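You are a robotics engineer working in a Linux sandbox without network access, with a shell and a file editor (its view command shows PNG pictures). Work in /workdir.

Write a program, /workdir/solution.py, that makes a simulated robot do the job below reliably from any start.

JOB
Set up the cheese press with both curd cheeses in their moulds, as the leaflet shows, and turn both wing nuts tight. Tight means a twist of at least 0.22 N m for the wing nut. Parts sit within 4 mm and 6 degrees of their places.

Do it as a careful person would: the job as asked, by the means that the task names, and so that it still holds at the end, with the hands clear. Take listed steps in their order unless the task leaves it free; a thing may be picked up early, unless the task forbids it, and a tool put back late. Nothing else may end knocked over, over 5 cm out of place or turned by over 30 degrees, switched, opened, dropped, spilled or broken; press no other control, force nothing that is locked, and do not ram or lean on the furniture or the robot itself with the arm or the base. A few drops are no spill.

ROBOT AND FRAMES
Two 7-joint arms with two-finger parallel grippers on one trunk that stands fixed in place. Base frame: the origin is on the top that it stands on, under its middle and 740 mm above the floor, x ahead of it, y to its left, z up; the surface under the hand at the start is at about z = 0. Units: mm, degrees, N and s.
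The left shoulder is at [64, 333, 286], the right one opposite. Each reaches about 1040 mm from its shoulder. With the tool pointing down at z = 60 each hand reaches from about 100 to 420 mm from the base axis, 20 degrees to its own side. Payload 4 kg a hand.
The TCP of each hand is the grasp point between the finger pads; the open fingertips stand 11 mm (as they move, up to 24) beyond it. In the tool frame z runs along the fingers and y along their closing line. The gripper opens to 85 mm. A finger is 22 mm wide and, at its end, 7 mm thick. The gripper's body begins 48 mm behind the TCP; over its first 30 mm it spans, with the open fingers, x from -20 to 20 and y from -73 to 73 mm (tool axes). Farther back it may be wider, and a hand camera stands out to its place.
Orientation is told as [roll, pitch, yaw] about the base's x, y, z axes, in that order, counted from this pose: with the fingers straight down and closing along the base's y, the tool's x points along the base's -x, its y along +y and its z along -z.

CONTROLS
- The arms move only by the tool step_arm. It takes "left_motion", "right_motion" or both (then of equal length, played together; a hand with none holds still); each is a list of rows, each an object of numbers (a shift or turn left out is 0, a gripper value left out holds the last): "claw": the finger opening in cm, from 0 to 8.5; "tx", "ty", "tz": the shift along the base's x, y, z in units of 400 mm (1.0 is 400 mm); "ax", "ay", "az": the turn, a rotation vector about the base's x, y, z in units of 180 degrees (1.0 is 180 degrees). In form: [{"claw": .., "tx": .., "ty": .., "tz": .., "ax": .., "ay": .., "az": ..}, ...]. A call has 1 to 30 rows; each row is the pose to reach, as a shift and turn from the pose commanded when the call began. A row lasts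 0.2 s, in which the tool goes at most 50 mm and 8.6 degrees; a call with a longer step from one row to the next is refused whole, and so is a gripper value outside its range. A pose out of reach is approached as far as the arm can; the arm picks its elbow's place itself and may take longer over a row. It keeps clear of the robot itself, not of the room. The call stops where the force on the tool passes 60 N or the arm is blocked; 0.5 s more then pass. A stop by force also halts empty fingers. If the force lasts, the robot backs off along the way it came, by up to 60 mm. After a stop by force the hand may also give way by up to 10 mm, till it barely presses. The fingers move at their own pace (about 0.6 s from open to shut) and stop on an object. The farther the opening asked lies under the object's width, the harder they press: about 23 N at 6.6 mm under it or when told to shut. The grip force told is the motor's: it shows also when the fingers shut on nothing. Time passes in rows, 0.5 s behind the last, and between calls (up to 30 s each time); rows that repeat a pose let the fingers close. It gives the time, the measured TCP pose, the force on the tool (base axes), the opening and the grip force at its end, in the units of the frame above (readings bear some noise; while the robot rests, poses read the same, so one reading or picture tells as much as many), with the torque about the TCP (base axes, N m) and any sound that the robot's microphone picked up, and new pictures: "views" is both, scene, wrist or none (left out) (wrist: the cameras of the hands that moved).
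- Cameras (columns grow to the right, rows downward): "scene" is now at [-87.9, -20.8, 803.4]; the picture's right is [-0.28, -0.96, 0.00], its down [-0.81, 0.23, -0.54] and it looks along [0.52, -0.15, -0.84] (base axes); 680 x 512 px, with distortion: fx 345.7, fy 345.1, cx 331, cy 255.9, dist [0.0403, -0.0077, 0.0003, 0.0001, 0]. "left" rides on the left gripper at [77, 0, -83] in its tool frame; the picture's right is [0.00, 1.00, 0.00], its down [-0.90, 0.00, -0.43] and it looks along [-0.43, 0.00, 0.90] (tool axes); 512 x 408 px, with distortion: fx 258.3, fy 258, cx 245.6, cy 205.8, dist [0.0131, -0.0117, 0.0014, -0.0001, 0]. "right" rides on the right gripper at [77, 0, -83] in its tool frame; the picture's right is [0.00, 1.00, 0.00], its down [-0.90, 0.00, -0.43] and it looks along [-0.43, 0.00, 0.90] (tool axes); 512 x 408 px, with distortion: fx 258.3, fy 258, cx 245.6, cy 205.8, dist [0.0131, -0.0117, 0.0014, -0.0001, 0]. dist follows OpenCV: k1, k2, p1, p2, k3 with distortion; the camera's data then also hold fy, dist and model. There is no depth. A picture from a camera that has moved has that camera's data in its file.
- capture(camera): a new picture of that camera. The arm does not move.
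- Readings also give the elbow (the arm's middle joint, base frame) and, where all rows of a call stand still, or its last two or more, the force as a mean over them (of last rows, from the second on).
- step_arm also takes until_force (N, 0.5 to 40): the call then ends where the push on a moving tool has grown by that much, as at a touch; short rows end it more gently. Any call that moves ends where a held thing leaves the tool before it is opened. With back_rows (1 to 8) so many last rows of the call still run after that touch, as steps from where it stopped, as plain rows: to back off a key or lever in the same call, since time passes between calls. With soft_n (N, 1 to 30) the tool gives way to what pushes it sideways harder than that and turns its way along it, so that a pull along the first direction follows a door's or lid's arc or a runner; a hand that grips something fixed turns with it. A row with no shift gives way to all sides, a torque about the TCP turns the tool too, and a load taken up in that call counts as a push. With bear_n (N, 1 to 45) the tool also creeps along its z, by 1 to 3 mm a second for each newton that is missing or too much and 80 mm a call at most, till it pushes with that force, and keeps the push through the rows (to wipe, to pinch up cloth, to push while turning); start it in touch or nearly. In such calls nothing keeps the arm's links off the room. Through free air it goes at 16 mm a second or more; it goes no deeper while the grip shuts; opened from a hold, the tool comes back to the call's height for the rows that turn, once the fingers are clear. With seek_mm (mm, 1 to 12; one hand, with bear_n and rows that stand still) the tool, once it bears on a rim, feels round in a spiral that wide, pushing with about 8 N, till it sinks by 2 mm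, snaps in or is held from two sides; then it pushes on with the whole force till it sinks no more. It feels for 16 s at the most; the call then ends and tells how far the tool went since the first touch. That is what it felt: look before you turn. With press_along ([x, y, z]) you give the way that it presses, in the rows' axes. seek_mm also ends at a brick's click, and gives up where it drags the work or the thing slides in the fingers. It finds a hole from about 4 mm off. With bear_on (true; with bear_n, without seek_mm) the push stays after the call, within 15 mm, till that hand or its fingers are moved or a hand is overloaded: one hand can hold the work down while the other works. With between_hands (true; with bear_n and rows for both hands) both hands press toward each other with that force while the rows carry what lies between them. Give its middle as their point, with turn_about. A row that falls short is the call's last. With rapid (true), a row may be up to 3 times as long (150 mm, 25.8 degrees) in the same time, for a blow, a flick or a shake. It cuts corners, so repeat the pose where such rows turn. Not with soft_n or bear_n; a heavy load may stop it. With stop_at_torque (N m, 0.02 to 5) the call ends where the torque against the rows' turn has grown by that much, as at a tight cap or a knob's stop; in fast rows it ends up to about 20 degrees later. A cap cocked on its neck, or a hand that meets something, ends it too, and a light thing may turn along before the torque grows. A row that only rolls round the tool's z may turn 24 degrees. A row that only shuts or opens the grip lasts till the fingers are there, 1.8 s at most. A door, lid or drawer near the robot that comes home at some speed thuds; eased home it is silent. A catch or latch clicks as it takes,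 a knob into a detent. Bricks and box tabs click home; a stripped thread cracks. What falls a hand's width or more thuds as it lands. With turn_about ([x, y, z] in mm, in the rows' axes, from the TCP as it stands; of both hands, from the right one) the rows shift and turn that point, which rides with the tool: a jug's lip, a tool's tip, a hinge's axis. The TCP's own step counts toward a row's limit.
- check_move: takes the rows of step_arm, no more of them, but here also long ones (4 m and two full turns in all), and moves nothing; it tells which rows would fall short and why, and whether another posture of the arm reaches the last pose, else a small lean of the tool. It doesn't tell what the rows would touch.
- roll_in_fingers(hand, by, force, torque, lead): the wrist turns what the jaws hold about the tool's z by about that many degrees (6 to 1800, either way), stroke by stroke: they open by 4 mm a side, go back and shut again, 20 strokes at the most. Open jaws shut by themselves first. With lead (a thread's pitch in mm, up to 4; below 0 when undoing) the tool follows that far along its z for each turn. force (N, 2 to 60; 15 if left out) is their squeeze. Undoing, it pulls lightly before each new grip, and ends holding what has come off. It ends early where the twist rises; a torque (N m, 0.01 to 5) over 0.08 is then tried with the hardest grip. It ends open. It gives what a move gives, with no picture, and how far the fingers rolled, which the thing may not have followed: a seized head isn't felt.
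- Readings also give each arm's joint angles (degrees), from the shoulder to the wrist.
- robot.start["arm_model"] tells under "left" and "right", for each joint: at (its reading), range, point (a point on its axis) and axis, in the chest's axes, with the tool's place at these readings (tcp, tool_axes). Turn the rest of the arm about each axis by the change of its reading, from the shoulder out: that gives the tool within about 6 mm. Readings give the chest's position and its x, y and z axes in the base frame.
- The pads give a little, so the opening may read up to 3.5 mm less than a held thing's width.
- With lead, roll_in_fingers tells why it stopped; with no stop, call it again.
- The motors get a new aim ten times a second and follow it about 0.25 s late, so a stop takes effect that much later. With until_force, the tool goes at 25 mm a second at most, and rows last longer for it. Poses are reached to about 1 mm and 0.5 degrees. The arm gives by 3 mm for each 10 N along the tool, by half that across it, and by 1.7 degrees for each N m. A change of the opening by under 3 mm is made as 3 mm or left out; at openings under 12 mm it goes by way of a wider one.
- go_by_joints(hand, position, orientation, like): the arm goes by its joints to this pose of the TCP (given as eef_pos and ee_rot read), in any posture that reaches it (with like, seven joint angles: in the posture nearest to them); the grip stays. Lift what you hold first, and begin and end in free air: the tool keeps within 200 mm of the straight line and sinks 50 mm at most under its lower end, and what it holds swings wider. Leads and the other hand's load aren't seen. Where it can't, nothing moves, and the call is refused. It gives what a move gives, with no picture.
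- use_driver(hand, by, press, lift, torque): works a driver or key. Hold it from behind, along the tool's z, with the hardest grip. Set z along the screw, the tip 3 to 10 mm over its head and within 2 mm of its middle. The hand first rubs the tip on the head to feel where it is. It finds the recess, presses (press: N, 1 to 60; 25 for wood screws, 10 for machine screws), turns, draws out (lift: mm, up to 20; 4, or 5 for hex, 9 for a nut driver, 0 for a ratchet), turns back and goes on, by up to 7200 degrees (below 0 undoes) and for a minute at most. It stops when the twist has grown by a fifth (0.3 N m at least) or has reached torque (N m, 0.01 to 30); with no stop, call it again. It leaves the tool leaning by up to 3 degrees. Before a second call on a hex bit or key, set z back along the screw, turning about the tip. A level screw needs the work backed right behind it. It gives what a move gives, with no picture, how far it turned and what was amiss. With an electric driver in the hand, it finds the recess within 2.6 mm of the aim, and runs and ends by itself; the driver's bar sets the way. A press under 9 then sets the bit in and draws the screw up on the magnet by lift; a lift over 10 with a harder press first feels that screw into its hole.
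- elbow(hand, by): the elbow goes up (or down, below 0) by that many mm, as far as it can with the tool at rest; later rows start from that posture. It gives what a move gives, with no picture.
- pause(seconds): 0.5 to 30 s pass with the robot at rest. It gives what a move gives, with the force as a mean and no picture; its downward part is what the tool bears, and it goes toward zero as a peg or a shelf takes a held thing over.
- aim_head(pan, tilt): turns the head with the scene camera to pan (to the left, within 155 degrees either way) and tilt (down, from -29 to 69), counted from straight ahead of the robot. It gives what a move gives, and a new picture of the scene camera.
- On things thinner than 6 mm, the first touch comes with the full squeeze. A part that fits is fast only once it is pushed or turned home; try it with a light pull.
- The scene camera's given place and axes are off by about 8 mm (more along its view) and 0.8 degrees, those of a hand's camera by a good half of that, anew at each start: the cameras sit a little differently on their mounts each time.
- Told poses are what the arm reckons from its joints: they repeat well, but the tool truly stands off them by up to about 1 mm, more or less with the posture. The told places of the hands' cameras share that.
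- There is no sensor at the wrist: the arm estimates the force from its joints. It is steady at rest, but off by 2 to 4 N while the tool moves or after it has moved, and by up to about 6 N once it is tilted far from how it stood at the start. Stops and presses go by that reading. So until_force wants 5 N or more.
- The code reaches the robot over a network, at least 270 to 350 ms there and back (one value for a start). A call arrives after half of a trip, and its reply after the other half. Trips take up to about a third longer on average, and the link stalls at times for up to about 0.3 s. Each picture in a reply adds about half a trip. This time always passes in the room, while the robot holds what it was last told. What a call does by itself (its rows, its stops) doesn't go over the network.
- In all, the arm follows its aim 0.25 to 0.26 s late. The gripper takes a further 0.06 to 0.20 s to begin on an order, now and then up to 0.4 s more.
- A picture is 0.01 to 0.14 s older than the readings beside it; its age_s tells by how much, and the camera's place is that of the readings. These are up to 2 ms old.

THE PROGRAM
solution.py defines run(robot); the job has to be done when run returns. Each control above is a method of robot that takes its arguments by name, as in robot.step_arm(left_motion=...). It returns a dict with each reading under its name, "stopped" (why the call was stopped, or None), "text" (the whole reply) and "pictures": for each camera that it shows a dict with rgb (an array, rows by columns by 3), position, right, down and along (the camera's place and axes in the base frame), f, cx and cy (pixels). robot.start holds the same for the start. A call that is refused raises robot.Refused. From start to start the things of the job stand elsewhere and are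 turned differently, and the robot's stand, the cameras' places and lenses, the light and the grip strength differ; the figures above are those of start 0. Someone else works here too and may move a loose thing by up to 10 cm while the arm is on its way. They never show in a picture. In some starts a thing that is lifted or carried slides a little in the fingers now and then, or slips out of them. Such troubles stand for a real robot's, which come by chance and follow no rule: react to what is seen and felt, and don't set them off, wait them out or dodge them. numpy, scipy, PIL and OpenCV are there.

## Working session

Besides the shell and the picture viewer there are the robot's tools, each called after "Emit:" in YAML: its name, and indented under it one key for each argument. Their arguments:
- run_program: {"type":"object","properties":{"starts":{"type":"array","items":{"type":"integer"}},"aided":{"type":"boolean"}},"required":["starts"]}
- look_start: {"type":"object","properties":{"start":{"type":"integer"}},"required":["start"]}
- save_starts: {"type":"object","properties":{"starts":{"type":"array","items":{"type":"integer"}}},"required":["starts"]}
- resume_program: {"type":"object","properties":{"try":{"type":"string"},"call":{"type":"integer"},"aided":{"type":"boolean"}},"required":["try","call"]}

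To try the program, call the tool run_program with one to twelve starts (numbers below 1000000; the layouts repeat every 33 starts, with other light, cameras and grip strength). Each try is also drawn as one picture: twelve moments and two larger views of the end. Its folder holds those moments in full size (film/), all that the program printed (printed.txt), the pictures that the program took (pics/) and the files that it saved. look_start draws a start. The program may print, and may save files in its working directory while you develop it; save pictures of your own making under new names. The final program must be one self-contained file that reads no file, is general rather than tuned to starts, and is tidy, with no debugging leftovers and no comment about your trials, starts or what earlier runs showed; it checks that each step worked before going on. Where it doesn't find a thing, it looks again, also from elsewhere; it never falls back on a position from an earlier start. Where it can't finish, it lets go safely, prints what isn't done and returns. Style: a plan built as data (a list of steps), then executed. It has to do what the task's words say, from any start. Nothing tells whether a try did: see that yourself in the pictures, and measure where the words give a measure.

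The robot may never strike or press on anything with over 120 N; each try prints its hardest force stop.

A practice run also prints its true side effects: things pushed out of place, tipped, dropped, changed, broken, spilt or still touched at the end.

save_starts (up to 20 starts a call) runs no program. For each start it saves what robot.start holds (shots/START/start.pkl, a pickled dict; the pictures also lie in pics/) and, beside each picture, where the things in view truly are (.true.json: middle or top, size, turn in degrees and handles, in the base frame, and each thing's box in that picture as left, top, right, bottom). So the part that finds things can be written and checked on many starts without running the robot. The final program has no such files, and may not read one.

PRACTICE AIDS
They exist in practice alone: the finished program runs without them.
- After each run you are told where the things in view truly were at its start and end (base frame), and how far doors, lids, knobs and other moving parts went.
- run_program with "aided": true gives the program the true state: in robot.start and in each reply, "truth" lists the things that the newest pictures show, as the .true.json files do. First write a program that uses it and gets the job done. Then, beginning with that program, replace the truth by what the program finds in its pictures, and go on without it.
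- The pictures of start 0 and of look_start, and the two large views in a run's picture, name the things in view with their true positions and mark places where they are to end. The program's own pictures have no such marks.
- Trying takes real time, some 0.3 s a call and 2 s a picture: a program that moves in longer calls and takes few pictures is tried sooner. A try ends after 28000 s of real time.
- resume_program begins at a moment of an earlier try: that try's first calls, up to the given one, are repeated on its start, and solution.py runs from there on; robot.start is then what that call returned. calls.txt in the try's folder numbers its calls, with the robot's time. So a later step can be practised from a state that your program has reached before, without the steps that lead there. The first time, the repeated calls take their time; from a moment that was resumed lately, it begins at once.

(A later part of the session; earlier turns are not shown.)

```bash
cd /workdir; sed -n 420,835p src/g_job.py; cat src/h_plan.py
```

```text
            options.append((Outline(view, Thing("base", pose), scene.loose).match(pose), pose))
        match, pose = max(options, key=first)
        if match < 0.5:
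            self.seek_press()
            raise Trouble("the base is not where it was")
        scene.base.pose = flat(*pose[:2, 3], yaw_of(pose))
        return match, pose

    def look_at(self, points, weights, height):
        """Look at as much as can be of the weighted points; gives the picture and how much that is."""
        options = [(gain * (1 if hand == self.hand else 0.4), hand, lane) for hand in HANDS
                   for gain, lane in [self.planner.vantage(hand, points, weights, height)] if lane]
        if not options:
            raise Trouble("no hand has room to look at the table")
        gain, hand, lane = max(options, key=first)
        trace("look at", hand, gain, weights.sum(), self.scene.missing(self.held))
        self.use(hand)
        self.travel(hand, lane.joints)
        return self.look(), gain

    def measure_leaflet(self):
        """The arms have to pass close by the leaflet, so it is measured better than the head's camera can."""
        leaflet = self.scene.loose_ones("leaflet")[0]
        rim = carry(leaflet.pose, EDGES["leaflet"][0][:, 0])
        for height in (300, 380):
            view, _ = self.look_at(rim, np.exp(-rim[:, 2] / 100), height)
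            found = self.scene.sight(view, leaflet, 45)
            self.scene.set_leaflet(leaflet)
            self.survey(view)
            if found:
                return

    def attend(self, point):
        self.unseen = 0.02 + 4 * np.exp(-(length(self.scene.ground[:, :2] - point[:2]) / 130) ** 2)

    def look_round(self, heights):
        """Look at what has been seen least; once all is seen, begin again from another height."""
        if self.unseen.sum() < 8:
            self.unseen, self.rounds = np.ones_like(self.unseen), self.rounds + 1
        view, gain = self.look_at(self.scene.ground, self.unseen, heights[self.rounds % len(heights)])
        self.survey(view)
        if gain < 2:
            self.unseen[:] = 0
        return view

    def explore(self, enough, looks):
        for _ in range(looks):
            if enough():
                return
            self.look_round((290, 220))

    def count_parts(self):
        self.explore(lambda: set(self.scene.missing()) <= {"board"}, 8)

    def seek(self, kind):
        """Look for a part, first round where one was lost; one that doesn't show standing upright is astray."""
        scene, near = self.scene, self.scene.lost.pop(kind, None)
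        if near is not None:
            self.attend(near)
        self.explore(lambda: any(part.sure for part in scene.loose_ones(kind)), 3)
        self.explore(lambda: scene.loose_ones(kind), 7)
        if not scene.loose_ones(kind):
            scene.mislay(kind, scene.base.pose if near is None else shift(*near))

    def inspect(self, guess):
        """Look from two sides where the stray part may lie; tells whether it is there."""
        scene, views, last = self.scene, [], self.scene.stray
        scene.stray = guess
        try:
            for _ in range(2):
                options = [(cost + 2.5 * (hand != self.hand), hand, lane) for hand in HANDS
                           for cost, lane in [self.planner.close_up(hand, guess, [view.eye for view in views])]]
                _, hand, lane = min(options, key=first)
                if lane is None:
                    return False
                self.use(hand)
                self.travel(hand, lane.joints)
                views.append(self.look())
            return scene.measure_stray(views)
        finally:
            if scene.stray is guess:
                scene.stray = last

    def find_stray(self):
        """Find the stray part: where it was left, in a seat that it was over, or from afar and then from close by."""
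        scene, kind, near = self.scene, self.scene.stray.kind, self.scene.stray.pose
        if scene.stray in scene.things() and self.inspect(scene.stray):
            return
        scene.mislay(kind, near)
        seats = [seat for seat in scene.free_seats(kind).values() if apart(seat, near) < 25]
        if any(self.inspect(Thing(kind, seat, 0)) for seat in seats):
            return
        self.attend(near[:3, 3])
        for _ in range(8):
            if any(self.inspect(guess) for guess in scene.guess_stray(self.look_round((230, 200)))):
                return
        scene.stray, scene.lost[kind] = None, near[:3, 3]
        raise Trouble(f"no {kind} is to be found")

    def recover(self):
        """After trouble: go up, and set down a part that is not held as it should be."""
        body, hand = self.body, self.hand
        if self.held and not self.grips():
            self.scene.mislay(self.held.kind, body.pose(hand) @ inverse(self.grasp.pose))
            self.held = None
        if not self.held:
            self.rise(body.aim(hand)[2, 3] + 40)
            body.set_fingers(hand, WIDE_OPEN)
        self.rise(230)
        if self.held:
            self.grasp.troubles += 1
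            if self.grasp.troubles > 1 or not self.grasp.known:
                self.set_down(self.planner.free_places(self.held, body.pose(hand)[:3, 3]))

    # -------------------------------------------------------------- picking and setting down

    def lower(self, *targets, step, seat, force=7):
        """Go down under guard till the hand is at the height of `seat` or blocked; tells how far above it ends."""
        body, hand = self.body, self.hand
        for _ in range(5):
            before = body.aim(hand)[2, 3]
            below = [target for target in targets if target[2, 3] < before - 0.1]
            stopped = below and body.glide(hand, *below, step=step[-len(below):], until_force=force)
            above = body.pose(hand)[2, 3] - seat[2, 3]
            trace("  lower", stopped and stopped[:60], above, body.force(hand))
            if self.held:
                self.check_grip()
            if not stopped or above < 2 or before - body.aim(hand)[2, 3] < 1:
                break
        return above

    def pick(self, plan):
        body, scene, hand, part, grasp = self.body, self.scene, plan.hand, plan.part, plan.grasp
        wanted, opening = plan.lane.tools[-1] @ inverse(grasp.pose), grasp.grip.width + grasp.grip.play

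        def way():
            part.pose = facing(part.kind, part.pose, wanted)
            tools = way_down(part.pose @ grasp.pose)
            if not self.planner.lanes(hand, [tools], opening, part, least=0.5):
                raise Trouble(f"the {part.kind} has to be taken another way")
            return tools

        self.use(hand)
        self.travel(hand, plan.lane.joints)
        view = self.look()
        if not scene.sight(view, part, 12):
            scene.lose(part)
        self.survey(view)
        if part not in scene.loose:
            raise Trouble(f"the {part.kind} is not where it was")
        body.glide(hand, way()[1], step=15, opening=opening)
        if not scene.sight(self.look(), part, 3, 0 if part.sure else 0.38):
            scene.lose(part)
            raise Trouble(f"the {part.kind} is not where it was")
        way()
        scene.loose.remove(part)
        self.take(part, grasp)
        self.look()

    def take(self, part, grasp):
        """From just over a part: go down beside it, grip it and lift it."""
        body, hand, grip = self.body, self.hand, grasp.grip
        top, over, goal = way_down(part.pose @ grasp.pose)
        self.scene.stray, self.grasp = part, replace(grasp, taken=grasp.pose)
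        beside = self.lower(shift(z=20) @ goal, goal, step=(4, 4), seat=goal, force=8) < 3
        if beside:
            share = GENTLE_STRENGTH / self.strength if part.kind == "cheese" else 1.0
            body.set_fingers(hand, grip.width - share * (grip.width - grip.asked))
            self.strength = max(self.strength, body.squeeze(hand))
            trace("  closed", body.opening(hand), body.squeeze(hand))
        if not (beside and self.grips()):
            self.scene.refuted.append(replace(part))
            body.set_fingers(hand, grip.width + grip.play)
            raise Trouble(f"the fingers missed the {part.kind}")
        self.held, self.scene.stray, part.sure = part, None, True
        body.glide(hand, over, top, step=(8, 20))

    def let_go(self):
        part, self.held = self.held, None
        self.body.set_fingers(self.hand, self.grasp.grip.width + 10)
        return part

    def set_down(self, places):
        """Set what the hand holds on the table, at the first of these places that it can reach."""
        body, hand, part = self.body, self.hand, self.held
        lane = next((lanes[0] for place in places for lanes in [self.planner.table_lanes(hand, part, place, self.grasp)]
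                     if lanes), None)
        if lane is None:
            raise Trouble(f"there is no place for the {part.kind}")
        place = lane.tools[-1] @ inverse(self.grasp.pose)
        self.travel(hand, lane.joints)
        self.survey(self.look())
        if clearance(Thing(part.kind, place).skin[None], 0, solids_of(self.scene.things()))[0] < 10:
            raise Trouble(f"the place for the {part.kind} is taken")
        top, over, goal = way_down(place @ self.grasp.pose)
        body.glide(hand, over, step=15)
        self.lower(shift(z=4) @ goal, shift(z=-2) @ goal, step=(4, 1.2), seat=goal, force=6)
        self.let_go()
        if self.grasp.known:
            self.scene.loose.append(Thing(part.kind, place))
        else:
            self.scene.stray = Thing(part.kind, place, 0)
        body.glide(hand, goal @ shift(z=-30), top, step=(8, 20))

    def draw_out(self, plan):
        body, hand = self.body, plan.hand
        _, over, touch, end, top = plan.lane.tools
        body.set_fingers(hand, 0)
        self.travel(hand, plan.lane.joints)
        body.glide(hand, over, step=8, until_force=12)
        self.lower(shift(z=-12) @ touch, step=(1.2,), seat=touch, force=6)
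        self.scene.stray = Thing(plan.part.kind, plan.stop, 0)
        body.glide(hand, shift(*(end - touch)[:2, 3], -1.5) @ body.aim(hand), step=4, until_force=18)
        body.glide(hand, shift(z=(end - body.aim(hand))[2, 3]) @ body.aim(hand), top, step=(5, 15))
        body.set_fingers(hand, WIDE_OPEN)

    def bring_out(self):
        """Stand the stray part on a free place of the table, or at least draw it into the open."""
        part = self.scene.stray
        plan = self.planner.rescue(part) or self.planner.drag(part)
        if plan is None:
            raise Trouble(f"no hand can take the {part.kind} as it lies")
        trace("RESCUE", part.kind, plan.hand, plan.cost, plan.grasp.grip.width if plan.grasp else "DRAG", lean_of(plan.lane.tools[-1]), plan.grasp and lean_of(plan.grasp.landing), plan.stop[:2, 3])
        self.use(plan.hand)
        if plan.grasp is None:
            self.draw_out(plan)
            return
        self.travel(plan.hand, plan.lane.joints)
        self.body.glide(plan.hand, plan.lane.tools[1], step=15, opening=plan.grasp.grip.width + plan.grasp.grip.play)
        self.take(part, plan.grasp)
        self.set_down([plan.stop])

    def retrieve(self):
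        """Find the stray part, and bring it out unless it lies well as it is."""
        scene = self.scene
        self.find_stray()
        part, side = scene.stray, scene.adopt_stray()
        if side is not None and not scene.sight_seated(self.look(), scene.press[part.kind, side]):
            scene.refuted.append(part)
            scene.unseat(part.kind, side)
        elif scene.stray:
            self.bring_out()

    def fetch(self, kind, side):
        """Take up a part so that it can go to its seat, by way of a stop if no one grasp does for both."""
        scene, planner = self.scene, self.planner
        if not scene.stray:
            self.seek(kind)
        if scene.stray:
            self.retrieve()
            return
        parts = scene.loose_ones(kind)
        plans = [plan for part in parts for plan in [planner.transfer(part, part.pose, side, self.hand)] if plan]
        plans = plans or [plan for part in parts for plan in [planner.relay(part, side)] if plan]
        if plans:
            plan = min(plans, key=lambda plan: plan.cost)
            trace("FETCH", kind, side, plan.hand, plan.cost, plan.part.pose[:3, 3], lean_of(plan.grasp.pose), plan.grasp.grip.spot, plan.stop is not None)
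            self.pick(plan)
            if plan.stop is not None:
                self.set_down([plan.stop])
            return
        scene.lose(parts[0])
        if not (parts[0].sure and self.inspect(parts[0])):
            raise Trouble(f"no hand can take the {kind} to the press")
        self.bring_out()

    # -------------------------------------------------------------- building the press

    def seek_press(self):
        self.rise(330)
        self.scene.seek_press(self.look())

    def sight_press(self, host=None):
        view = self.look()
        if not self.scene.sight_press(view, host):
            self.seek_press()
            raise Trouble("the press is not where it was")
        return view

    def put(self, kind, side):
        """Set a part into its seat."""
        body, scene, seat = self.body, self.scene, SEATS[kind]
        for _ in range(6):
            if not self.held and (kind, side) not in scene.press:
                self.fetch(kind, side)
        if (kind, side) in scene.press:
            return
        hand, lanes = self.hand, self.held and self.planner.seat_lanes(self.hand, kind, side, self.grasp)
        if not lanes:
            raise Trouble(f"the {kind} cannot be brought to its seat")
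        top, look, entry, _ = lanes[0].tools
        spin = turn(z=yaw_of(inverse(scene.seat(kind, side)) @ entry @ inverse(self.grasp.pose)))

        def tool(height):
            return shift(z=height - seat.height) @ scene.seat(kind, side) @ spin @ self.grasp.pose

        self.travel(hand, lanes[0].joints)
        if seat.entry < POST_TOP:
            self.sight_press()
            body.glide(hand, tool(seat.entry + seat.look[2]), step=12)
        self.sight_press(scene.host(kind, side))
        for _ in range(3):
            planned = tool(seat.entry + 8)
            body.glide(hand, planned, step=10)
            self.sight_press()
            if np.abs(difference(planned, tool(seat.entry + 8))).max() < 1.5:
                break
        if kind == "cheese":
            goal = tool(seat.entry + 2 - self.grasp.grip.tips)
            above = self.lower(tool(seat.entry + 4), goal, step=(2, 1.5), seat=goal)
        else:
            lowest = seat.height - (1.5 if kind == "follower" else 3)
            heights = sorted((seat.entry + 4, seat.entry - 5, seat.height + 4, lowest), reverse=True)
            above = self.lower(*map(tool, heights), step=(2, 1.2, 5, 1.2), seat=tool(seat.height))
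            if above > 3:
                body.play(hand, [body.aim(hand)] * 2, bear_n=7, seek_mm=3, press_along=[0, 0, -1])
                above = body.pose(hand)[2, 3] - tool(seat.height)[2, 3]
                trace("  felt", above, difference(tool(seat.height), body.pose(hand)), body.readings["text"][:400])
        if above > 3:
            body.glide(hand, tool(seat.entry + 10), step=6)
            self.grasp.known = False
            self.seek_press()
            raise Trouble(f"the {kind} jams {above:.0f} mm over its seat")
        part = scene.press[kind, side] = self.let_go()
        part.pose = scene.seat(kind, side) @ spin
        body.glide(hand, tool(seat.entry + 10), look, step=(10, 25))
        body.set_fingers(hand, WIDE_OPEN)
        seated = scene.sight_seated(self.look(), part)
        body.glide(hand, top, step=25)
        if not seated and not scene.sight_seated(self.look(), part):
            scene.unseat(kind, side)
            raise Trouble(f"the {kind} is not in its seat")

    # -------------------------------------------------------------- the wing nuts

    def sight_nut(self, side):
        """Measure how a wing nut is turned and how far down its post it is."""
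        view, nut = self.sight_press(), self.scene.press["wing nut", side]
        place, others = self.scene.seat("wing nut", side), self.scene.things(nut)
        poses = np.array([flat(*place[:2, 3], yaw, height) for yaw in range(0, 180, 3)
                          for height in np.arange(NUT_HOME - 3, NUT_HOME + 11, 0.7)]).reshape(12, -1, 4, 4)
        matches = np.array([Outline(view, Thing("wing nut", group[len(group) // 2]), others).match(group)
                            for group in poses])
        pose = poses.reshape(-1, 4, 4)[matches.argmax()]
        frame = flat(*pose[:2, 3], yaw_of(view.tool), pose[2, 3])
        pose = refine(view, [Thing("wing nut", pose)], others, (0.2, 0.5, 2, 0.01, 0.01, 3), frame) @ pose
        match = Outline(view, Thing("wing nut", pose), others).match(pose)
        trace("  nut", side, match, pose[:3, 3] - place[:3, 3], pose[2, 3], yaw_of(pose))
        if match < 0.25:
            raise Trouble("the wing nut is not on its post")
        nut.pose = pose
        return nut

    def screw(self, side, tight):
        """Turn a wing nut down its post by half turns: till it is just over the bar, or till it is tight."""
        body, planner = self.body, self.planner
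        options = [(lanes[0].cost + 0.6 * (hand != self.hand), hand, lanes[0]) for hand in HANDS
                   for lanes in [planner.nut_lanes(hand, side)] if lanes]
        if not options:
            raise Trouble("no hand can turn the wing nut")
        _, hand, lane = min(options, key=first)
        yaw = yaw_of(lane.tools[-1] @ turn(z=-STROKE[1]) @ DOWN)
        self.use(hand)
        self.travel(hand, lane.joints)
        nut = self.sight_nut(side)
        trace("SCREW", side, hand, lane.cost, lane.joints)
        roll, height = (yaw - yaw_of(nut.pose) - STROKE[0]) % 180 + STROKE[0], nut.pose[2, 3]
        body.glide(hand, planner.nut_tool(side, yaw, 200) @ turn(z=roll), opening=NUT_OPENING)
        idle, is_tight = [], False
        while not is_tight and height > NUT_HOME + (-4 if tight else 1.0):
            home = planner.nut_tool(side, yaw, max(NUT_HOME + 4, height + 2.5))
            if idle:
                roll = STROKE[0]
                rolls = np.r_[STROKE[1], np.linspace(STROKE[1], roll, 16), roll, roll]
                body.play(hand, [home @ turn(z=angle) for angle in rolls], [NUT_OPENING] * 18 + [0])
            else:
                body.glide(hand, home @ turn(z=roll), step=8)
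                body.set_fingers(hand, 0)
            if abs(body.opening(hand) - NUT_GRIP.width) > 3.5:
                body.set_fingers(hand, NUT_OPENING)
                raise Trouble("the fingers missed the wing nut")
            pressed = len(idle) < 2 and height > NUT_HOME + 4
            is_tight = self.turn_nut(home, roll, np.median(idle or [0]), pressed)
            idle.append(body.twist(hand))
            height -= THREAD_PITCH * (STROKE[1] - max(roll, 0)) / 360
        if is_tight:
            body.glide(hand, body.aim(hand) @ turn(z=-15))
        body.set_fingers(hand, NUT_OPENING)
        body.glide(hand, shift(z=200 + tip_reach(NUT_GRIP.width) - body.aim(hand)[2, 3]) @ body.aim(hand), step=15)
        if self.sight_nut(side).pose[2, 3] > NUT_HOME + 3:
            raise Trouble("the wing nut has not come down to the bar")
        if tight and not is_tight:
            raise Trouble("the wing nut is not tight yet")

    def turn_nut(self, home, roll, idle, pressed):
        """One stroke, in small steps once the twist rises; tells whether the nut is tight."""
        body, hand, careful = self.body, self.hand, 0
        while roll < STROKE[1] - 1:
            goal = roll + 3 if careful else STROKE[1]
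            rolls = np.linspace(roll, goal, int((goal - roll) / 9) + 2)[1:]
            options = {"bear_n": 5} if pressed and not careful else {}
            stopped = body.play(hand, [home @ turn(z=angle) for angle in rolls], stop_at_torque=0.55, **options)
            roll = goal + (yaw_of(inverse(home @ turn(z=goal)) @ body.aim(hand)) - 10) % -360 + 10 if stopped else goal
            twist = body.twist(hand) - max(idle, 0)
            trace("  turn", stopped and stopped[:60], roll, body.twist(hand), body.opening(hand), body.pose(hand)[2, 3], body.force(hand), body.joints(hand)[[2, 6]])
            if twist > TIGHT:
                return True
            careful = 10 if stopped else max(careful - 1, 0)
        return False

    def stand_clear(self):
        """Leave whatever is held on the table, and take both hands away."""
        if self.held:
            self.set_down(self.planner.free_places(self.held, self.body.pose(self.hand)[:3, 3]))
        self.rest(self.hand)
        self.rest(other(self.hand))


# ------------------------------------------------------------------ the plan

@dataclass(frozen=True)
class Step:
    text: str
    action: object
    arguments: tuple = ()


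LEAFLET_ORDER = ("tray", "mould", "cheese", "follower", "wooden bar", "spring", "red bar", "wing nut")
LAST_STEP = Step("stand clear", Job.stand_clear)   # taken also where the job cannot be finished
ATTEMPTS, ATTEMPTS_ALIKE = 14, 4


def make_plan():
    names = {-1: "first ", 0: "", 1: "second "}
    plan = [Step("find the press", Job.find_press)]
    plan += [Step(f"measure the camera of the {hand} hand", Job.calibrate, (hand,)) for hand in HANDS]
    plan += [Step("measure the leaflet", Job.measure_leaflet), Step("look for the parts", Job.count_parts)]
    plan += [Step(f"set the {names[side]}{kind} in its place", Job.put, (kind, side))
             for kind in LEAFLET_ORDER for side in sides_of(kind)]
    plan += [Step("turn the first wing nut down to the bar", Job.screw, (-1, False)),
             Step("turn the second wing nut tight", Job.screw, (1, True)),
             Step("turn the first wing nut tight", Job.screw, (-1, True)),
             Step("try the second wing nut again", Job.screw, (1, True))]
    return plan


def carry_out(job, step):
    """Try a step, getting clear after each trouble; tells whether it was done."""
    troubles = []
    while len(troubles) < ATTEMPTS and max(map(troubles.count, troubles), default=0) < ATTEMPTS_ALIKE:
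        try:
            if troubles:
                job.recover()
            step.action(job, *step.arguments)
            return True
        except (Trouble, job.body.robot.Refused, ValueError) as trouble:
            troubles.append(str(trouble))
            print(f"{step.text}: {trouble}")
            trace("TROUBLE", step.text, trouble)
    return False


def run(robot):
    job, plan = Job(robot), make_plan()
    while plan and carry_out(job, plan[0]):
        plan.pop(0)
    if job.scene.press and not carry_out(job, LAST_STEP):
        plan.append(LAST_STEP)
    if plan:
        print("Not done: " + "; ".join(step.text for step in plan))
    else:
        print("The press is set up and both wing nuts are tight.")
```

```bash
cd /workdir; cat src/b_parts.py; ls runs/026_start148
```

```text
# ------------------------------------------------------------------ the parts

SLAB_TOP, POST_TOP, POST_SPAN, RING_SPAN = 22.0, 161.0, 102.0, 40.0
SIDES = (-1, 1)
PINS = [(a * x, b * y) for x, y in ((87.6, 25), (55, 49.6)) for a in SIDES for b in SIDES]
LEAFLET_FACE = shift(0, -96, 4) @ turn(x=60)

SOLIDS = {
    "base": [slab(270, 140, 0, SLAB_TOP)]
    + [disc(4, SLAB_TOP, POST_TOP, s * POST_SPAN) for s in SIDES]
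    + [disc(3.6, SLAB_TOP, 32, x, y) for x, y in PINS],
    "tray": [slab(164, 88, 0, 3)]
    + [block((-78, 78), (s * 41.3, s * 44), (0, 18)) for s in SIDES]
    + [block((s * 79.3, s * 82), (-40, 40), (0, 18)) for s in SIDES]
    + [disc(34, 3, 8.6, s * RING_SPAN, bore=31.3) for s in SIDES],
    "mould": [disc(30, 0, 48, bore=27.8), disc(29, 0, 4)],
    "cheese": [disc(25.2, 1, 31.5), disc(23.2, 0, 34)],
    "follower": [disc(25.8, 0, 11), disc(13.8, 10, 28)],
    "wooden bar": [slab(244, 34, 0, 16)],
    "spring": [disc(10, 0, 24, bore=7.5)],
    "red bar": [slab(244, 28, 0, 12)],
    "wing nut": [disc(8.7, 0, 11, bore=4)]
    + [block((s * x0, s * x1), (-2.3, 2.3), zs) for s in SIDES for x0, x1, zs in ((8, 16, (4, 13)), (16, 22, (7, 17)))],
    "board": [slab(170, 80, 0, 10)],
    "leaflet": [block((-210, 210), (0, 302), (-8, 0), LEAFLET_FACE), block((-210, 210), (-80, 97), (0, 8))],
}


def strokes(*corners, spacing=3.0):
    """A line through the corners, cut into short pieces."""
    pieces = []
    for start, end in zip(corners, corners[1:]):
        points = np.linspace(start, end, int(np.ceil(length(np.subtract(end, start)) / spacing)) + 1)
        pieces.append(np.stack([points[:-1], points[1:]], 1))
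    return np.vstack(pieces)


def ring(radius, z, x=0.0, y=0.0):
    count = max(14, int(2.1 * radius))
    angles = np.linspace(0, 2 * np.pi, count + 1)
    points = np.c_[np.cos(angles), np.sin(angles), 0 * angles] * radius / np.cos(np.pi / count) + (x, y, z)
    return np.stack([points[:-1], points[1:]], 1)


def border(long, wide, z, corner=2.0):
    """The four sides of a level rectangle, without its corners."""
    x, y = long / 2, wide / 2
    return np.vstack([strokes((corner - x, s * y, z), (x - corner, s * y, z), spacing=4) for s in SIDES]
                     + [strokes((s * x, corner - y, z), (s * x, y - corner, z)) for s in SIDES])


WING = np.array([(9, 0, 11.4), (18.2, 0, 17.4), (22.8, 0, 14.9), (22.8, 0, 9.8), (18.5, 0, 5.2), (9, 0, 2.6)])
EDGES = {
    "base": [border(269.2, 139, 22.2), border(270, 140, 0)] + [ring(3.05, 160.6, s * POST_SPAN) for s in SIDES],
    "tray": [border(163.2, 87.2, 17.7, 8), border(158.6, 82.6, 17.7, 8), border(164, 87, 0, 8)]
    + [ring(radius, 8.6, s * RING_SPAN) for s in SIDES for radius in (34, 31.3)],
    "mould": [ring(30, 48), ring(27.8, 48), ring(29.7, 0), ring(27.8, 4)],
    "cheese": [ring(23.15, 33.8), ring(25.4, 31), ring(24.7, 0)],
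    "follower": [ring(25.6, 0.8), ring(25.3, 11), ring(13.3, 27.8)],
    "wooden bar": [border(244, 34, 15.7), border(244, 34, 0)] + [ring(4.85, 15.7, s * POST_SPAN) for s in SIDES],
    "spring": [ring(9.6, z) for z in (0.4, 6, 12, 18, 23.6)] + [ring(7.7, z) for z in (0.2, 23.8)],
    "red bar": [border(244, 28, 11.6), border(244, 28.4, 0)] + [ring(4.85, 11.6, s * POST_SPAN) for s in SIDES],
    "wing nut": [ring(radius, z) for radius in (8.6, 3.95) for z in (0, 10.8)]
    + [strokes(*WING * (s, 1, 1) + (0, 2.25 * t, 0)) for s in SIDES for t in SIDES],
    "board": [border(170, 80, 10), border(170, 80, 0)],
    "leaflet": [carry(LEAFLET_FACE @ shift(y=150), border(420, 300, 0))[::2]],
}
FLANKS = {
    "base": [(3.9, 24, 158, s * POST_SPAN, 0) for s in SIDES] + [(3.6, 23, 28, x, y) for x, y in PINS],
    "mould": [(30.1, 0, 48, 0, 0)],
    "cheese": [(25.5, 3, 31, 0, 0)],
    "follower": [(25.8, 0, 10, 0, 0), (13.9, 11, 27, 0, 0)],
    "spring": [(9.8, 0, 23, 0, 0)],
    "wing nut": [(8.6, 0, 10, 0, 0)],
}


def edges_of(kind, eye):
    """The sharp edges of a part, and the flanks of its cylinders as seen from the eye."""
    edges = list(EDGES[kind])
    for radius, z0, z1, x, y in FLANKS.get(kind, ()):
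        distance = np.hypot(eye[0] - x, eye[1] - y)
        if distance > radius:
            for angle in np.arctan2(eye[1] - y, eye[0] - x) + np.arccos(radius / distance) * np.array(SIDES):
                foot = np.array([x + radius * np.cos(angle), y + radius * np.sin(angle), 0])
                edges.append(strokes(foot + (0, 0, z0), foot + (0, 0, z1)))
    return np.vstack(edges)


ANY_TURN, HALF_TURNS = tuple(range(0, 360, 15)), (0, 180)
ROUND, BARS = ("mould", "cheese", "follower", "spring"), ("wooden bar", "red bar")
EITHER_WAY_UP = ("cheese", "spring", *BARS)


@dataclass(frozen=True)
class Looks:
    """How a kind of thing is picked out in a picture."""
    count: int
    colour: tuple       # brightness, redness and yellowness against the table; None: grey and rich in edges
    face: tuple         # length, width and height of the face that shows it; no length: a disc
    hint: float = 0.25  # the least likeness of that face over its surroundings
    match: float = 0.45  # the least agreement of its outline with the picture


LOOKS = {
    "leaflet": Looks(1, (1.45, 0.0, 0.01), (420, 300, 0), 0.2, 0.45),
    "base": Looks(1, (1.55, 0.0, 0.0), (270, 140, 22), 0.25, 0.5),
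    "board": Looks(1, (0.56, 0.33, 0.2), (170, 80, 10), 0.25, 0.43),
    "tray": Looks(1, (0.72, -0.35, -0.56), (164, 88, 10)),
    "wooden bar": Looks(1, (1.15, 0.24, 0.3), (244, 34, 14), 0.25, 0.58),
    "red bar": Looks(1, (0.8, 1.1, 0.02), (244, 28, 10), 0.25, 0.55),
    "cheese": Looks(2, (1.7, 0.04, 0.24), (0, 50, 34), 0.25, 0.38),
    "follower": Looks(2, (1.1, 0.24, 0.3), (0, 52, 14)),
    "mould": Looks(2, None, (0, 66, 40), 0.13, 0.5),
    "wing nut": Looks(2, (0.67, 0.22, 0.46), (0, 20, 9), 0.25, 0.32),
    "spring": Looks(2, None, (0, 22, 15), 0.28, 0.3),
}
SEARCH_ORDER = (("leaflet",), ("base",), ("board", "tray", "wooden bar", "red bar"), ("cheese", "follower"),
                ("mould", "wing nut"), ("spring",))


@dataclass(frozen=True)
class Tumble:
    """How a kind of part may lie after a fall; it is tilted about its x axis, sloped about y, and then turned."""
    match: float        # the least evidence for it in close pictures
    tipping: float      # the tilt from which it is sure to fall upright
    lying: tuple        # the tilts at which it rests on a level top
    tilts: tuple        # those that it may have where it leans on something
    slopes: tuple = (0,)
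    turns: tuple = range(0, 360, 20)
    alike: tuple = ()   # the kinds that it could be mistaken for


TUMBLES = {
    "tray": Tumble(0.5, 15, (0,), (-12, 0, 12), (0,), range(0, 180, 8)),
    "mould": Tumble(0.47, 38, (0, 90, 180), range(0, 181, 20), alike=("leaflet", "spring")),
    "cheese": Tumble(0.55, 38, (0, 90), range(0, 91, 18), alike=("leaflet",)),
    "follower": Tumble(0.55, 50, (0, 90, 124.5, 180), range(0, 181, 20), alike=("leaflet", "wooden bar")),
    "wooden bar": Tumble(0.5, 57, (0, 90), range(0, 180, 45), range(-36, 37, 9), (-6, 0, 6), ("follower",)),
    "spring": Tumble(0.32, 25, (0, 90), range(0, 91, 22), alike=("leaflet", "mould")),
    "red bar": Tumble(0.5, 57, (0, 90), range(0, 180, 45), range(-36, 37, 9), (-6, 0, 6)),
    "wing nut": Tumble(0.37, 32, (0, 90, 135), range(0, 181, 30), (-25, 0, 25), alike=("leaflet", "follower")),
}


@dataclass(frozen=True)
class Grip:
    """A way for the fingers to take a kind of part."""
    width: float                # of the part between the pads
    asked: float                # the opening asked for; the smaller, the harder the squeeze
    tips: float                 # height of the fingertips over the part's foot
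    spot: tuple = (0, 0, 0)     # where on the part they close, and how they are turned
    toll: float = 0.0           # how much less it is liked than the best one
    firm: bool = True           # whether it will do for setting the part into the press
    play: float = 18.0          # how much wider than the part the fingers come down


BAR_SPOTS = (((-15, 0, 0), 0), ((-60, 0, 0), 3), ((55, 0, 0), 3))
GRIPS = {
    "tray": [Grip(2.7, 0, 6, (0, s * 42.6, 0)) for s in SIDES]
    + [Grip(2.7, 0, 6, (s * 80.6, 0, 90), 3, False) for s in SIDES],
    "mould": [Grip(60, 55.5, 25)],
    "cheese": [Grip(51, 48.3, 15)],
    "follower": [Grip(28, 20, 13.5)],
    "wooden bar": [Grip(34, 20, 3, *spot) for spot in BAR_SPOTS],
    "spring": [Grip(20, 14.5, 5)],
    "red bar": [Grip(28, 14, 2.5, *spot) for spot in BAR_SPOTS],
    "wing nut": [Grip(17.4, 0, 2.5, (0, 0, yaw), abs(yaw) / 12) for yaw in (0, 20, -20)]
    + [Grip(45, 30, 7, (0, 0, 90 + yaw), 1 + abs(yaw) / 12, False) for yaw in (0, 15, -15)],
}


def diameters(width, asked, *heights):
    return [(width, asked, flat(0, 0, yaw, height)) for yaw in range(0, 180, 20) for height in heights]


def faces(width, asked, places=(0,)):
    return [(width, asked, shift(x, 0, width / 2) @ turn(x=90)) for x in places]


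BAR_PLACES = (0, -45, 45, -80, 80)
PINCHES = {     # for a part that lies anyhow: its width, the opening asked, and the pads' middle with y as their line
    "tray": [(2.7, 0, shift(x, s * 42.6, 15)) for s in SIDES for x in (0, -40, 40)]
    + [(2.7, 0, flat(s * 80.6, 0, 90, 15)) for s in SIDES],
    "mould": diameters(60, 55.5, 24, 36) + faces(48, 43),
    "cheese": diameters(51, 48.3, 17, 10, 24) + faces(34, 31.3),
    "follower": diameters(51.6, 44, 6) + diameters(28, 20, 20),
    "wooden bar": [(34, 20, shift(x, 0, 10)) for x in BAR_PLACES] + faces(16, 5, BAR_PLACES),
    "spring": diameters(20, 14.5, 12, 7, 17) + faces(24, 18),
    "red bar": [(28, 14, shift(x, 0, 8)) for x in BAR_PLACES] + faces(12, 0, BAR_PLACES),
    "wing nut": [(17.4, 0, flat(0, 0, yaw, 6)) for yaw in (0, 28, -28)] + [(45, 0, flat(0, 0, 90, 12.3))] + faces(13, 0)
    + [(4.6, 0, shift(s * 21, 0, 12)) for s in SIDES],
}


@dataclass(eq=False)
class Thing:
    kind: str
    pose: np.ndarray
    range: float = np.inf   # from how far it was last measured
    sure: bool = True       # whether a picture has shown it beyond doubt

    @property
    def solids(self):
        return [solid.moved(self.pose) for solid in SOLIDS[self.kind]]

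    @property
    def skin(self):
        return carry(self.pose, part_skin(self.kind))

    def overlaps(self, another):
        """Whether both cannot lie there; a cheese may lie on the board."""
        if {self.kind, another.kind} == {"board", "cheese"}:
            return False
        return length(centre_of(self) - centre_of(another)) < 12 or any(
            footprint(one.kind).moved(one.pose).distance(two.skin).min() < -5
            for one, two in ((self, another), (another, self)))


def solids_of(things):
    return [solid for thing in things for solid in thing.solids]


@lru_cache(maxsize=None)
def part_skin(kind, spacing=11):
    return np.vstack([solid.skin(spacing) for solid in SOLIDS[kind]])


@lru_cache(maxsize=None)
def height_of(kind):
    return part_skin(kind)[:, 2].max()


@lru_cache(maxsize=None)
def footprint(kind):
    """An upright solid that stands where a thing covers the table."""
    long, wide = 2 * np.abs(part_skin(kind)[:, :2]).max(0)
    return disc(long / 2, -10, 60) if kind in ROUND else slab(long, wide, -10, 60)


def centre_of(thing):
    return carry(thing.pose, np.array([0, 0, height_of(thing.kind) / 2]))


def resting(kind, spin):
    """The pose of a part that is turned about its middle and rests on the table."""
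    pose = spin @ shift(z=-height_of(kind) / 2)
    return shift(z=-carry(pose, part_skin(kind, 5))[:, 2].min()) @ pose


def flipped(kind, pose):
    return pose @ shift(z=height_of(kind)) @ turn(x=180)


def squared(kind, pose):
    """Of the poses in which a part looks the same, one that is the right way up and has its y axis level."""
    if kind in EITHER_WAY_UP and pose[2, 2] < 0:
        pose = flipped(kind, pose)
    return pose @ turn(z=np.degrees(np.arctan2(pose[2, 1], pose[2, 0]))) if kind in ROUND else pose


def misfit(thing, pose):
    """How far any point of a thing is from where it would be at a pose."""
    return length(thing.skin - Thing(thing.kind, pose).skin).max()


def unsupported(thing, others):
    """How much speaks against a cheese's pose: it lies on the table, on the board, or on the board's edge."""
    if thing.kind != "cheese":
        return 0.0
    boards = [near for near in others if near.kind == "board"]
    gap = min((footprint("board").moved(board.pose).distance(centre_of(thing)) for board in boards), default=np.inf)
    fits = -3 < gap < 28 if lean_of(thing.pose) > 5 else gap < 4 if thing.pose[2, 3] > 5 else gap > 20
    return 0.0 if fits else 0.3 if any(board.sure for board in boards) else 0.17


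def trusted(things):
    """Those that count when another thing is measured."""
    return [thing for thing in things if thing.sure or thing.kind == "board"]
calls.txt
film
film.png
log.pkl
pics
printed.txt
solution.py
start.pkl
trace.txt
```

```bash
cd /workdir; cat src/f_scene.py; cat src/c_x_fallen.py
```

```text
# ------------------------------------------------------------------ what is known of the table

@dataclass(frozen=True)
class Seat:
    """Where a kind of part belongs in the press."""
    host: str           # the part that guides it there
    span: float         # its distance from the middle of the press
    height: float       # of its foot over the table
    entry: float        # the height at which its foot meets the guide
    look: tuple         # from where it is lined up: behind the seat, aside of it and over the entry


SEATS = {
    "tray": Seat("base", 0, 24, 34, (0, 0, 55)),
    "mould": Seat("tray", RING_SPAN, 28, 42, (0, 0, 45)),
    "cheese": Seat("mould", RING_SPAN, 32, 76, (0, 0, 45)),
    "follower": Seat("mould", RING_SPAN, 66, 76, (0, 0, 45)),
    "wooden bar": Seat("base", 0, 93.5, POST_TOP, (0, 55, 12)),
    "spring": Seat("base", POST_SPAN, 109.5, POST_TOP, (12, 22, 12)),
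    "red bar": Seat("base", 0, 133.5, POST_TOP, (0, 50, 12)),
    "wing nut": Seat("base", POST_SPAN, 153.5, POST_TOP, (12, 20, 12)),
}
NUT_HOME, THREAD_PITCH = 146.0, 1.25


def sides_of(kind):
    return SIDES if SEATS[kind].span else (0,)


class Scene:
    """The things on the table: those that lie loose, those of the press by kind and side, and one that is astray.

    A stray part may lie anyhow; till it is measured or set down, its pose only tells where it was last.
    """

    def __init__(self):
        self.loose, self.press, self.stray, self.walls = [], {}, None, []
        self.area = Area(np.eye(4), (50, 1000), (-700, 700))
        self.ground = Area(np.eye(4), (50, 600), (-350, 350)).grid(40)
        self.lost, self.refuted = {}, []

    @property
    def base(self):
        return self.press["base", 0]

    def things(self, *without):
        measured = [self.stray] if self.stray and self.stray.range < np.inf else []
        return [thing for thing in (*self.press.values(), *self.loose, *measured) if thing not in without]

    def loose_ones(self, kind):
        """The loose things of a kind; doubtful ones only if there is no other."""
        things = [thing for thing in self.loose if thing.kind == kind]
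        return [thing for thing in things if thing.sure] or things

    def host(self, kind, side):
        return self.press.get((SEATS[kind].host, side)) or self.press[SEATS[kind].host, 0]

    def seat(self, kind, side):
        seat, host = SEATS[kind], self.host(kind, side)
        pose = host.pose if host.kind == "mould" else host.pose @ shift(side * seat.span)
        return flat(*pose[:2, 3], yaw_of(pose), seat.height)

    def free_seats(self, kind):
        return {side: self.seat(kind, side) for side in sides_of(kind) if (kind, side) not in self.press}

    def set_leaflet(self, leaflet):
        """The leaflet stands before the wall, and everything else lies in front of it or beside it."""
        self.walls = [block((-1000, 1000), (120, 300), (0, 900), leaflet.pose)]
        self.area = Area(leaflet.pose, (-650, 650), (-640, 120))
        ground = self.area.grid(40)
        self.ground = ground[footprint("leaflet").moved(leaflet.pose).distance(ground) > 10]

    def move_press(self, move):
        for part in self.press.values():
            part.pose = move @ part.pose

    def lose(self, thing):
        self.loose.remove(thing)
        if thing.sure:
            self.lost[thing.kind] = thing.pose[:3, 3]
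        else:
            self.refuted.append(thing)

    def mislay(self, kind, pose):
        self.stray = Thing(kind, flat(*pose[:2, 3], yaw_of(pose)))

    def unseat(self, kind, side):
        self.mislay(kind, self.press.pop((kind, side)).pose)

    def overlook(self, view):
        """Find the leaflet and the base in a picture of the whole table; tells whether both are known."""
        view.balance(self.ground)
        if not self.loose:
            self.loose = [sheet for sheet in find(view, ["leaflet"], [], self.area) if is_printed(view, sheet)][:1]
        if self.loose:
            self.loose[0].sure = True
            self.set_leaflet(self.loose[0])
            for base in find(view, ["base"], self.loose, self.area)[:1]:
                self.press["base", 0] = Thing("base", base.pose)
        return bool(self.press)

    def sight(self, view, thing, reach, least=0.0):
        """Measure a loose thing afresh; tells whether it is about where it was thought to be."""
        others = trusted(self.things(thing))
        guesses = [thing.pose, *attitudes(thing, view.eye)]
        match, pose = fit(view, thing.kind, guesses, others, reach, 12 if thing.kind == "wing nut" else 3)
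        trace("  sight", thing.kind, match, difference(thing.pose, pose)[:3], lean_of(pose))
        if match < max(least, 0.85 * LOOKS[thing.kind].match):
            return False
        seen = judged(view, thing.kind, pose, match)
        thing.pose, thing.range, thing.sure = pose, seen.range, thing.sure or seen.sure
        return True

    def survey(self, view, held=None):
        """Check the loose things that a picture shows well, and seek in it those that are missing."""
        view.balance(self.ground, solids_of(self.things()))
        for thing in list(self.loose):
            distance = length(thing.pose[:3, 3] - view.eye)
            if (thing.kind != "leaflet" and distance < max(0.9 * thing.range, 300)
                    and Outline(view, thing, self.things(thing)).share > 0.6 and not self.sight(view, thing, 9)):
                self.lose(thing)
        kinds = [kind for kind in self.missing(held) if not self.stray or kind != self.stray.kind]
        found = [thing for thing in find(view, kinds, self.things(), self.area)
                 if thing.sure or not any(thing.kind == old.kind and thing.overlaps(old) for old in self.refuted)]
        self.loose = [old for old in self.loose if not any(thing.overlaps(old) for thing in found)] + found
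        self.loose = [thing for thing in self.loose if thing.sure or thing.kind in self.missing(held)]

    def missing(self, held=None):
        kinds = [thing.kind for thing in self.things() + [held] if thing and thing.sure]
        return [kind for kind, looks in LOOKS.items() if kinds.count(kind) < looks.count]

    def doubt(self, part):
        """How much speaks against a part's lying there: each time that it was sought there in vain."""
        return 0.1 * sum(length(centre_of(old) - centre_of(part)) < 20 for old in self.refuted if old.kind == part.kind)

    def guess_stray(self, view):
        """The poses that a picture from afar suggests for the stray part, the likeliest first."""
        kind, known = self.stray.kind, self.things(self.stray)
        hints = hints_of_fallen(view, kind, known, self.area, self.stray.pose[:3, 3])
        hints = hints[:3 + min(4, sum(old.kind == kind for old in self.refuted))]
        if view.shows(centre_of(self.stray)[None], solids_of(known))[0]:
            hints.append(self.stray)
        fits = [FallenFit([view], hint, known, 10 + LOOKS[kind].face[1] / 4).best() for hint in hints]
        fits = sorted(((merit - self.doubt(part), part) for merit, part in fits), key=first, reverse=True)
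        trace("  guesses", [np.r_[merit, centre_of(part), lean_of(part.pose)] for merit, part in fits])
        return [part for merit, part in fits[:2] if merit > TUMBLES[kind].match]

    def measure_stray(self, views):
        """Fit the stray part to close pictures of it; tells whether they show it."""
        guess, known = self.stray, self.things(self.stray)
        for view in views:
            view.balance(self.ground, solids_of(known))
            view.discount(known)
        merit, part = FallenFit(views, guess, known, 16).best()
        trace("  stray", part.kind, merit, centre_of(part), np.degrees(np.arccos(np.clip(part.pose[2, 2], -1, 1))))
        if merit - min(self.doubt(part), 0.05) < TUMBLES[part.kind].match:
            self.refuted.append(guess)
            return False
        self.stray = part
        return True

    def adopt_stray(self):
        """Count the stray part as seated or as loose, if it lies as such parts do; gives its side if it is seated."""
        part, kind = self.stray, self.stray.kind
        upright = flat(*part.pose[:2, 3], yaw_of(part.pose))
        for side, seat in self.free_seats(kind).items():
            seat = flat(*seat[:2, 3], yaw_of(upright), seat[2, 3]) if side else facing(kind, seat, upright)
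            if misfit(part, seat) < (11 if SEATS[kind].span == POST_SPAN else 5.5):
                self.press[kind, side], self.stray = Thing(kind, seat), None
                return side
        if misfit(part, upright) < 3:
            self.loose, self.stray = self.loose + [replace(part, pose=upright)], None
        return None

    def sight_press(self, view, host=None):
        """Measure the press, then the part that is to guide the next one; tells whether it is there."""
        base, others = self.base, self.things(self.base)
        outline, moves = Outline(view, base, others), []
        poses = spread_out(base.pose, 7, 1, (-1, 0, 1))
        for start in (base.pose, poses[outline.match(poses).argmax()]):
            pose = refine(view, [Thing("base", start)], others, (2, 2, 0.5, 0.02, 0.02, 1)) @ start
            moves.append((outline.match(pose) - 0.06 * len(moves), pose @ inverse(base.pose)))
        match, move = max(moves, key=first)
        trace("  press", match, outline.share, difference(base.pose, move @ base.pose))
        if match < 0.5:
            return False
        self.move_press(move)
        if host not in (None, base):
            host.pose = refine(view, [host], self.things(host), (1, 1, 0.1, 0.01, 0.01, 0.5)) @ host.pose
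        return True

    def sight_seated(self, view, part):
        """Measure a part of the press; tells whether it is where it belongs, by its outline and by its colour."""
        others, kind = self.things(part), part.kind
        spread = (2, 2, 1, 0.5, 0.5, 0.01 if kind in ROUND else 1)
        pose = refine(view, [part], others, spread, reaches=(5, 3, 2)) @ part.pose
        match, face = Outline(view, part, others).match(pose), view.project(carry(pose, probes(kind)[0]))
        view.balance(self.ground, solids_of(others))
        colour, cheesy = (view.sample(view.likeness(name).astype(np.float32), face).mean() for name in (kind, "cheese"))
        trace("  seated", kind, match, colour, difference(part.pose, pose), cheesy)
        if (match < 0.6 * LOOKS[kind].match or apart(pose, part.pose) > 3.5
                or kind == "mould" and mouth_shown(view, pose) < 0
                or kind in ("cheese", "follower", *BARS) and colour < max(0.15, cheesy)):
            return False
        part.pose = flat(*pose[:2, 3], yaw_of(pose), SEATS[kind].height)
        return True

    def seek_press(self, view):
        """Find the press where it may have been moved to."""
        def agreement(move):
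            parts = [Thing(part.kind, move @ part.pose) for part in self.press.values()]
            outlines = [Outline(view, part, [near for near in parts if near is not part]) for part in parts]
            counts = [len(outline.points) for outline in outlines]
            return np.dot([outline.match(outline.thing.pose) for outline in outlines], counts) / (sum(counts) + 80)

        moves = [fit(view, "base", [guess], trusted(self.loose), 27)[1] @ inverse(self.base.pose)
                 for guess in spread_out(self.base.pose, 100, 50)]
        match, move = max(((agreement(move), move) for move in moves), key=first)
        trace("  seek press", match, difference(self.base.pose, move @ self.base.pose))
        if match > 0.3:
            self.move_press(move)


def sight_held(view, part, grasp):
    """Measure how a part sits in the fingers, down which it may have slid; tells how well the picture shows it."""
    taken = view.tool @ inverse(grasp.taken)
    part.pose = shift(z=-grasp.slide) @ taken
    pinch = view.tool @ shift(z=tip_reach(grasp.grip.width) - 6)
    outline, slides, options = Outline(view, part), grasp.slide + np.arange(0, 10.1, 0.5), []
    spread = (0.6, 0.6, 0.8, 0.3, 0.3, 0.01) if part.kind in ROUND else (1, 1, 1, 1, 1, 1)
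    for slide in (grasp.slide, slides[outline.match(np.array([shift(z=-slide) @ taken for slide in slides])).argmax()]):
        pose = shift(z=-slide) @ taken
        pose = refine(view, [Thing(part.kind, pose)], [], spread, pinch, (5, 3, 2, 1.5)) @ pose
        options.append((outline.match(pose) - 0.07 * len(options), slide, pose))
    match, grasp.slide, part.pose = max(options, key=first)
    trace("  held", part.kind, [option[0] for option in options], grasp.slide, difference(inverse(grasp.taken), inverse(view.tool) @ part.pose))
    grasp.pose = inverse(part.pose) @ view.tool
    return match


# ------------------------------------------------------------------ finding a part that has fallen

class FallenFit:
    """The search for a part that may lie in any attitude, in one or more pictures, near a guessed place."""

    def __init__(self, views, guess, others, reach):
        self.views, self.guess, self.reach = views, guess, reach
        self.kind, self.middle = guess.kind, shift(z=height_of(guess.kind) / 2)
        self.size = length(part_skin(self.kind) - self.middle[:3, 3]).max()
        gaps = [clearance(centre_of(guess)[None, None], 0, thing.solids, 300)[0] - self.size - reach
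                for thing in others]
        self.others, self.may_lean = [thing for thing, gap in zip(others, gaps) if gap < 60], min(gaps) < 0
        self.strokes = 0.7 * sum(map(len, EDGES[self.kind]))
        self.likeness = {view: view.likeness(self.kind).astype(np.float32) for view in views}
        self.random = np.random.default_rng(0)

    def evidence(self, outline, poses):
        """How much speaks for each pose: the edges that it accounts for, and the look of what it covers."""
        view, skin = outline.view, part_skin(self.kind)
        inside = (0.8 * skin + 0.2 * self.middle[:3, 3])[::len(skin) // 30 + 1]
        pixels = view.project(inside @ poses[:, :3, :3].transpose(0, 2, 1) + poses[:, None, :3, 3])
        return (0.15 + (outline.match(poses) - 0.15) * (len(outline.points) / self.strokes) ** 0.5
                + 0.3 * view.sample(self.likeness[view], pixels).mean(1))

    def outlines(self, pose):
        return [Outline(view, Thing(self.kind, pose), self.others) for view in self.views]

    def lowered(self, pose):
        """The pose moved along the line of sight till it rests on the table."""
        way = (pose @ self.middle)[:3, 3] - np.mean([view.eye for view in self.views], 0)
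        return shift(*-way / way[2] * carry(pose, part_skin(self.kind))[:, 2].min()) @ pose

    def aligned(self, pose):
        """The pose shifted to where the pictures, each for itself, show the part best."""
        steps = np.linspace(-self.reach, self.reach, 15)
        stiffness, pull, merits = 0.02 * np.eye(3), np.zeros(3), []
        for outline in self.outlines(pose):
            across = along(outline.view.eye, (pose @ self.middle)[:3, 3])[:3, :2]
            poses = np.repeat(pose[None], len(steps) ** 2, 0)
            poses[:, :3, 3] += np.array(list(product(steps, steps))) @ across.T
            merit = self.evidence(outline, poses)
            stiffness += across @ across.T
            pull += (poses[merit.argmax()] - pose)[:3, 3]
            merits.append(merit.max())
        return np.mean(merits), shift(*np.linalg.solve(stiffness, pull)) @ pose

    def shaken(self, pose, free, scales):
        """The best of many small changes of a pose, for all pictures together, round by round."""
        pose, spin = pose if free else self.lowered(pose), min(10, 300 / self.size)
        for scale in scales:
            outlines, centre = self.outlines(pose), (pose @ self.middle)[:3, 3]
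            changes = self.random.normal(0, scale, (160, 7)) * (self.random.random((160, 7)) < 0.6)
            changes *= (3, 3, 5 * free, spin * free, spin * free, spin, 25 * (self.kind in BARS))
            changes[0] = 0
            poses = np.tile(np.eye(4), (len(changes), 1, 1))
            poses[:, :3, :3] = Rotation.from_rotvec(changes[:, 3:6], degrees=True).as_matrix()
            poses[:, :3, 3] = centre + changes[:, :3] + changes[:, 6:] * pose[:3, 0]
            poses = poses @ shift(*-centre) @ pose
            merits = np.mean([self.evidence(outline, poses) for outline in outlines], 0)
            pose = poses[merits.argmax()]
        if not free:
            return merits.max(), pose
        gap = clearance(carry(pose, part_skin(self.kind, 3))[None], 0, solids_of(self.others))[0]
        gap = max(abs(gap), -carry(pose, part_skin(self.kind))[:, 2].min())
        return merits.max() - 0.02 - np.clip(0.015 * (gap - 2.5), 0, 0.15 if len(self.views) > 1 else 0.04), pose

    def attitudes(self, free):
        """Poses to begin with: leaning anyhow, or lying as on a level top."""
        tumble, place = TUMBLES[self.kind], shift(*centre_of(self.guess)) @ turn(z=yaw_of(self.guess.pose))
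        tilts, slopes = (tumble.tilts, tumble.slopes) if free else (tumble.lying, [0])
        for tilt, slope, twist in product(tilts, slopes, tumble.turns):
            if self.kind not in ROUND or twist == 0 or tilt % 180:
                pose = place @ turn(z=twist) @ turn(y=slope) @ turn(x=tilt) @ inverse(self.middle)
                yield pose if free else self.lowered(pose)

    def best(self):
        """How well the pictures show the part at its likeliest pose, and the part there."""
        options = []
        for free in (False, True)[:1 + self.may_lean]:
            ranked = sorted(map(self.aligned, self.attitudes(free)), key=first, reverse=True)
            for count, scales in ((12, (1, 1, 0.6)), (4, (1, 0.6, 0.6, 0.4, 0.3, 0.2, 0.15))):
                ranked = [self.shaken(pose, free, scales) for _, pose in ranked[:count]]
                ranked.sort(key=first, reverse=True)
            options.append(ranked[0])
        merit, pose = max(options, key=first)
        if self.kind == "mould" and sum(mouth_shown(view, pose) for view in self.views) < 0:
            pose = flipped(self.kind, pose)
        return merit, Thing(self.kind, squared(self.kind, pose), length(pose[:3, 3] - self.views[0].eye))


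def mouth_shown(view, pose):
    """How much speaks for a mould's mouth being where the pose has it, and not its plain bottom.

    The mouth shows as a bright rim round a dark hollow.
    """
    eye = carry(inverse(pose), view.eye) - (0, 0, 24)
    end = np.sign(eye[2])
    rings = np.array([ring(30, 0)[:, 0] * radius / 30 + (0, 0, 24 + 24 * end) for radius in (23, 27, 28, 29)])
    greys = np.log(view.sample(view.rgb, view.project(carry(pose, rings))).mean(-1) + 3)
    facing = max(end * unit(eye - (0, 0, 24 * end))[2] - 0.1, 0)
    return end * facing * (np.median(greys[1:].max(0) - greys[0]) - 0.15)


def hints_of_fallen(view, kind, known, area, near):
    """Where in a picture a fallen part of this kind may lie, the likeliest first."""
    clear = view.clear_of(solids_of(thing for thing in known if thing.kind in (kind, *TUMBLES[kind].alike)))
    unexplained, hints = view.discount(known), []
    for score, place in spot(view, kind, area, clear & (unexplained | bool(LOOKS[kind].colour)), 0.5, 25):
        ray = np.linspace(view.eye, carry(place, np.array([0, 0, LOOKS[kind].face[2]])), 100)
        met = np.flatnonzero(clearance(ray[:, None], 0, solids_of(known)) < 0)
        point = ray[met[0]] - unit(ray[-1] - ray[0]) * 0.6 * height_of(kind) if len(met) else ray[-1]
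        hints.append((score / (1 + length(point[:2] - near[:2]) / 120),
                      Thing(kind, flat(*point[:2], yaw_of(place), point[2] - height_of(kind) / 2))))
    return [hint for _, hint in sorted(hints, key=first, reverse=True)]
```

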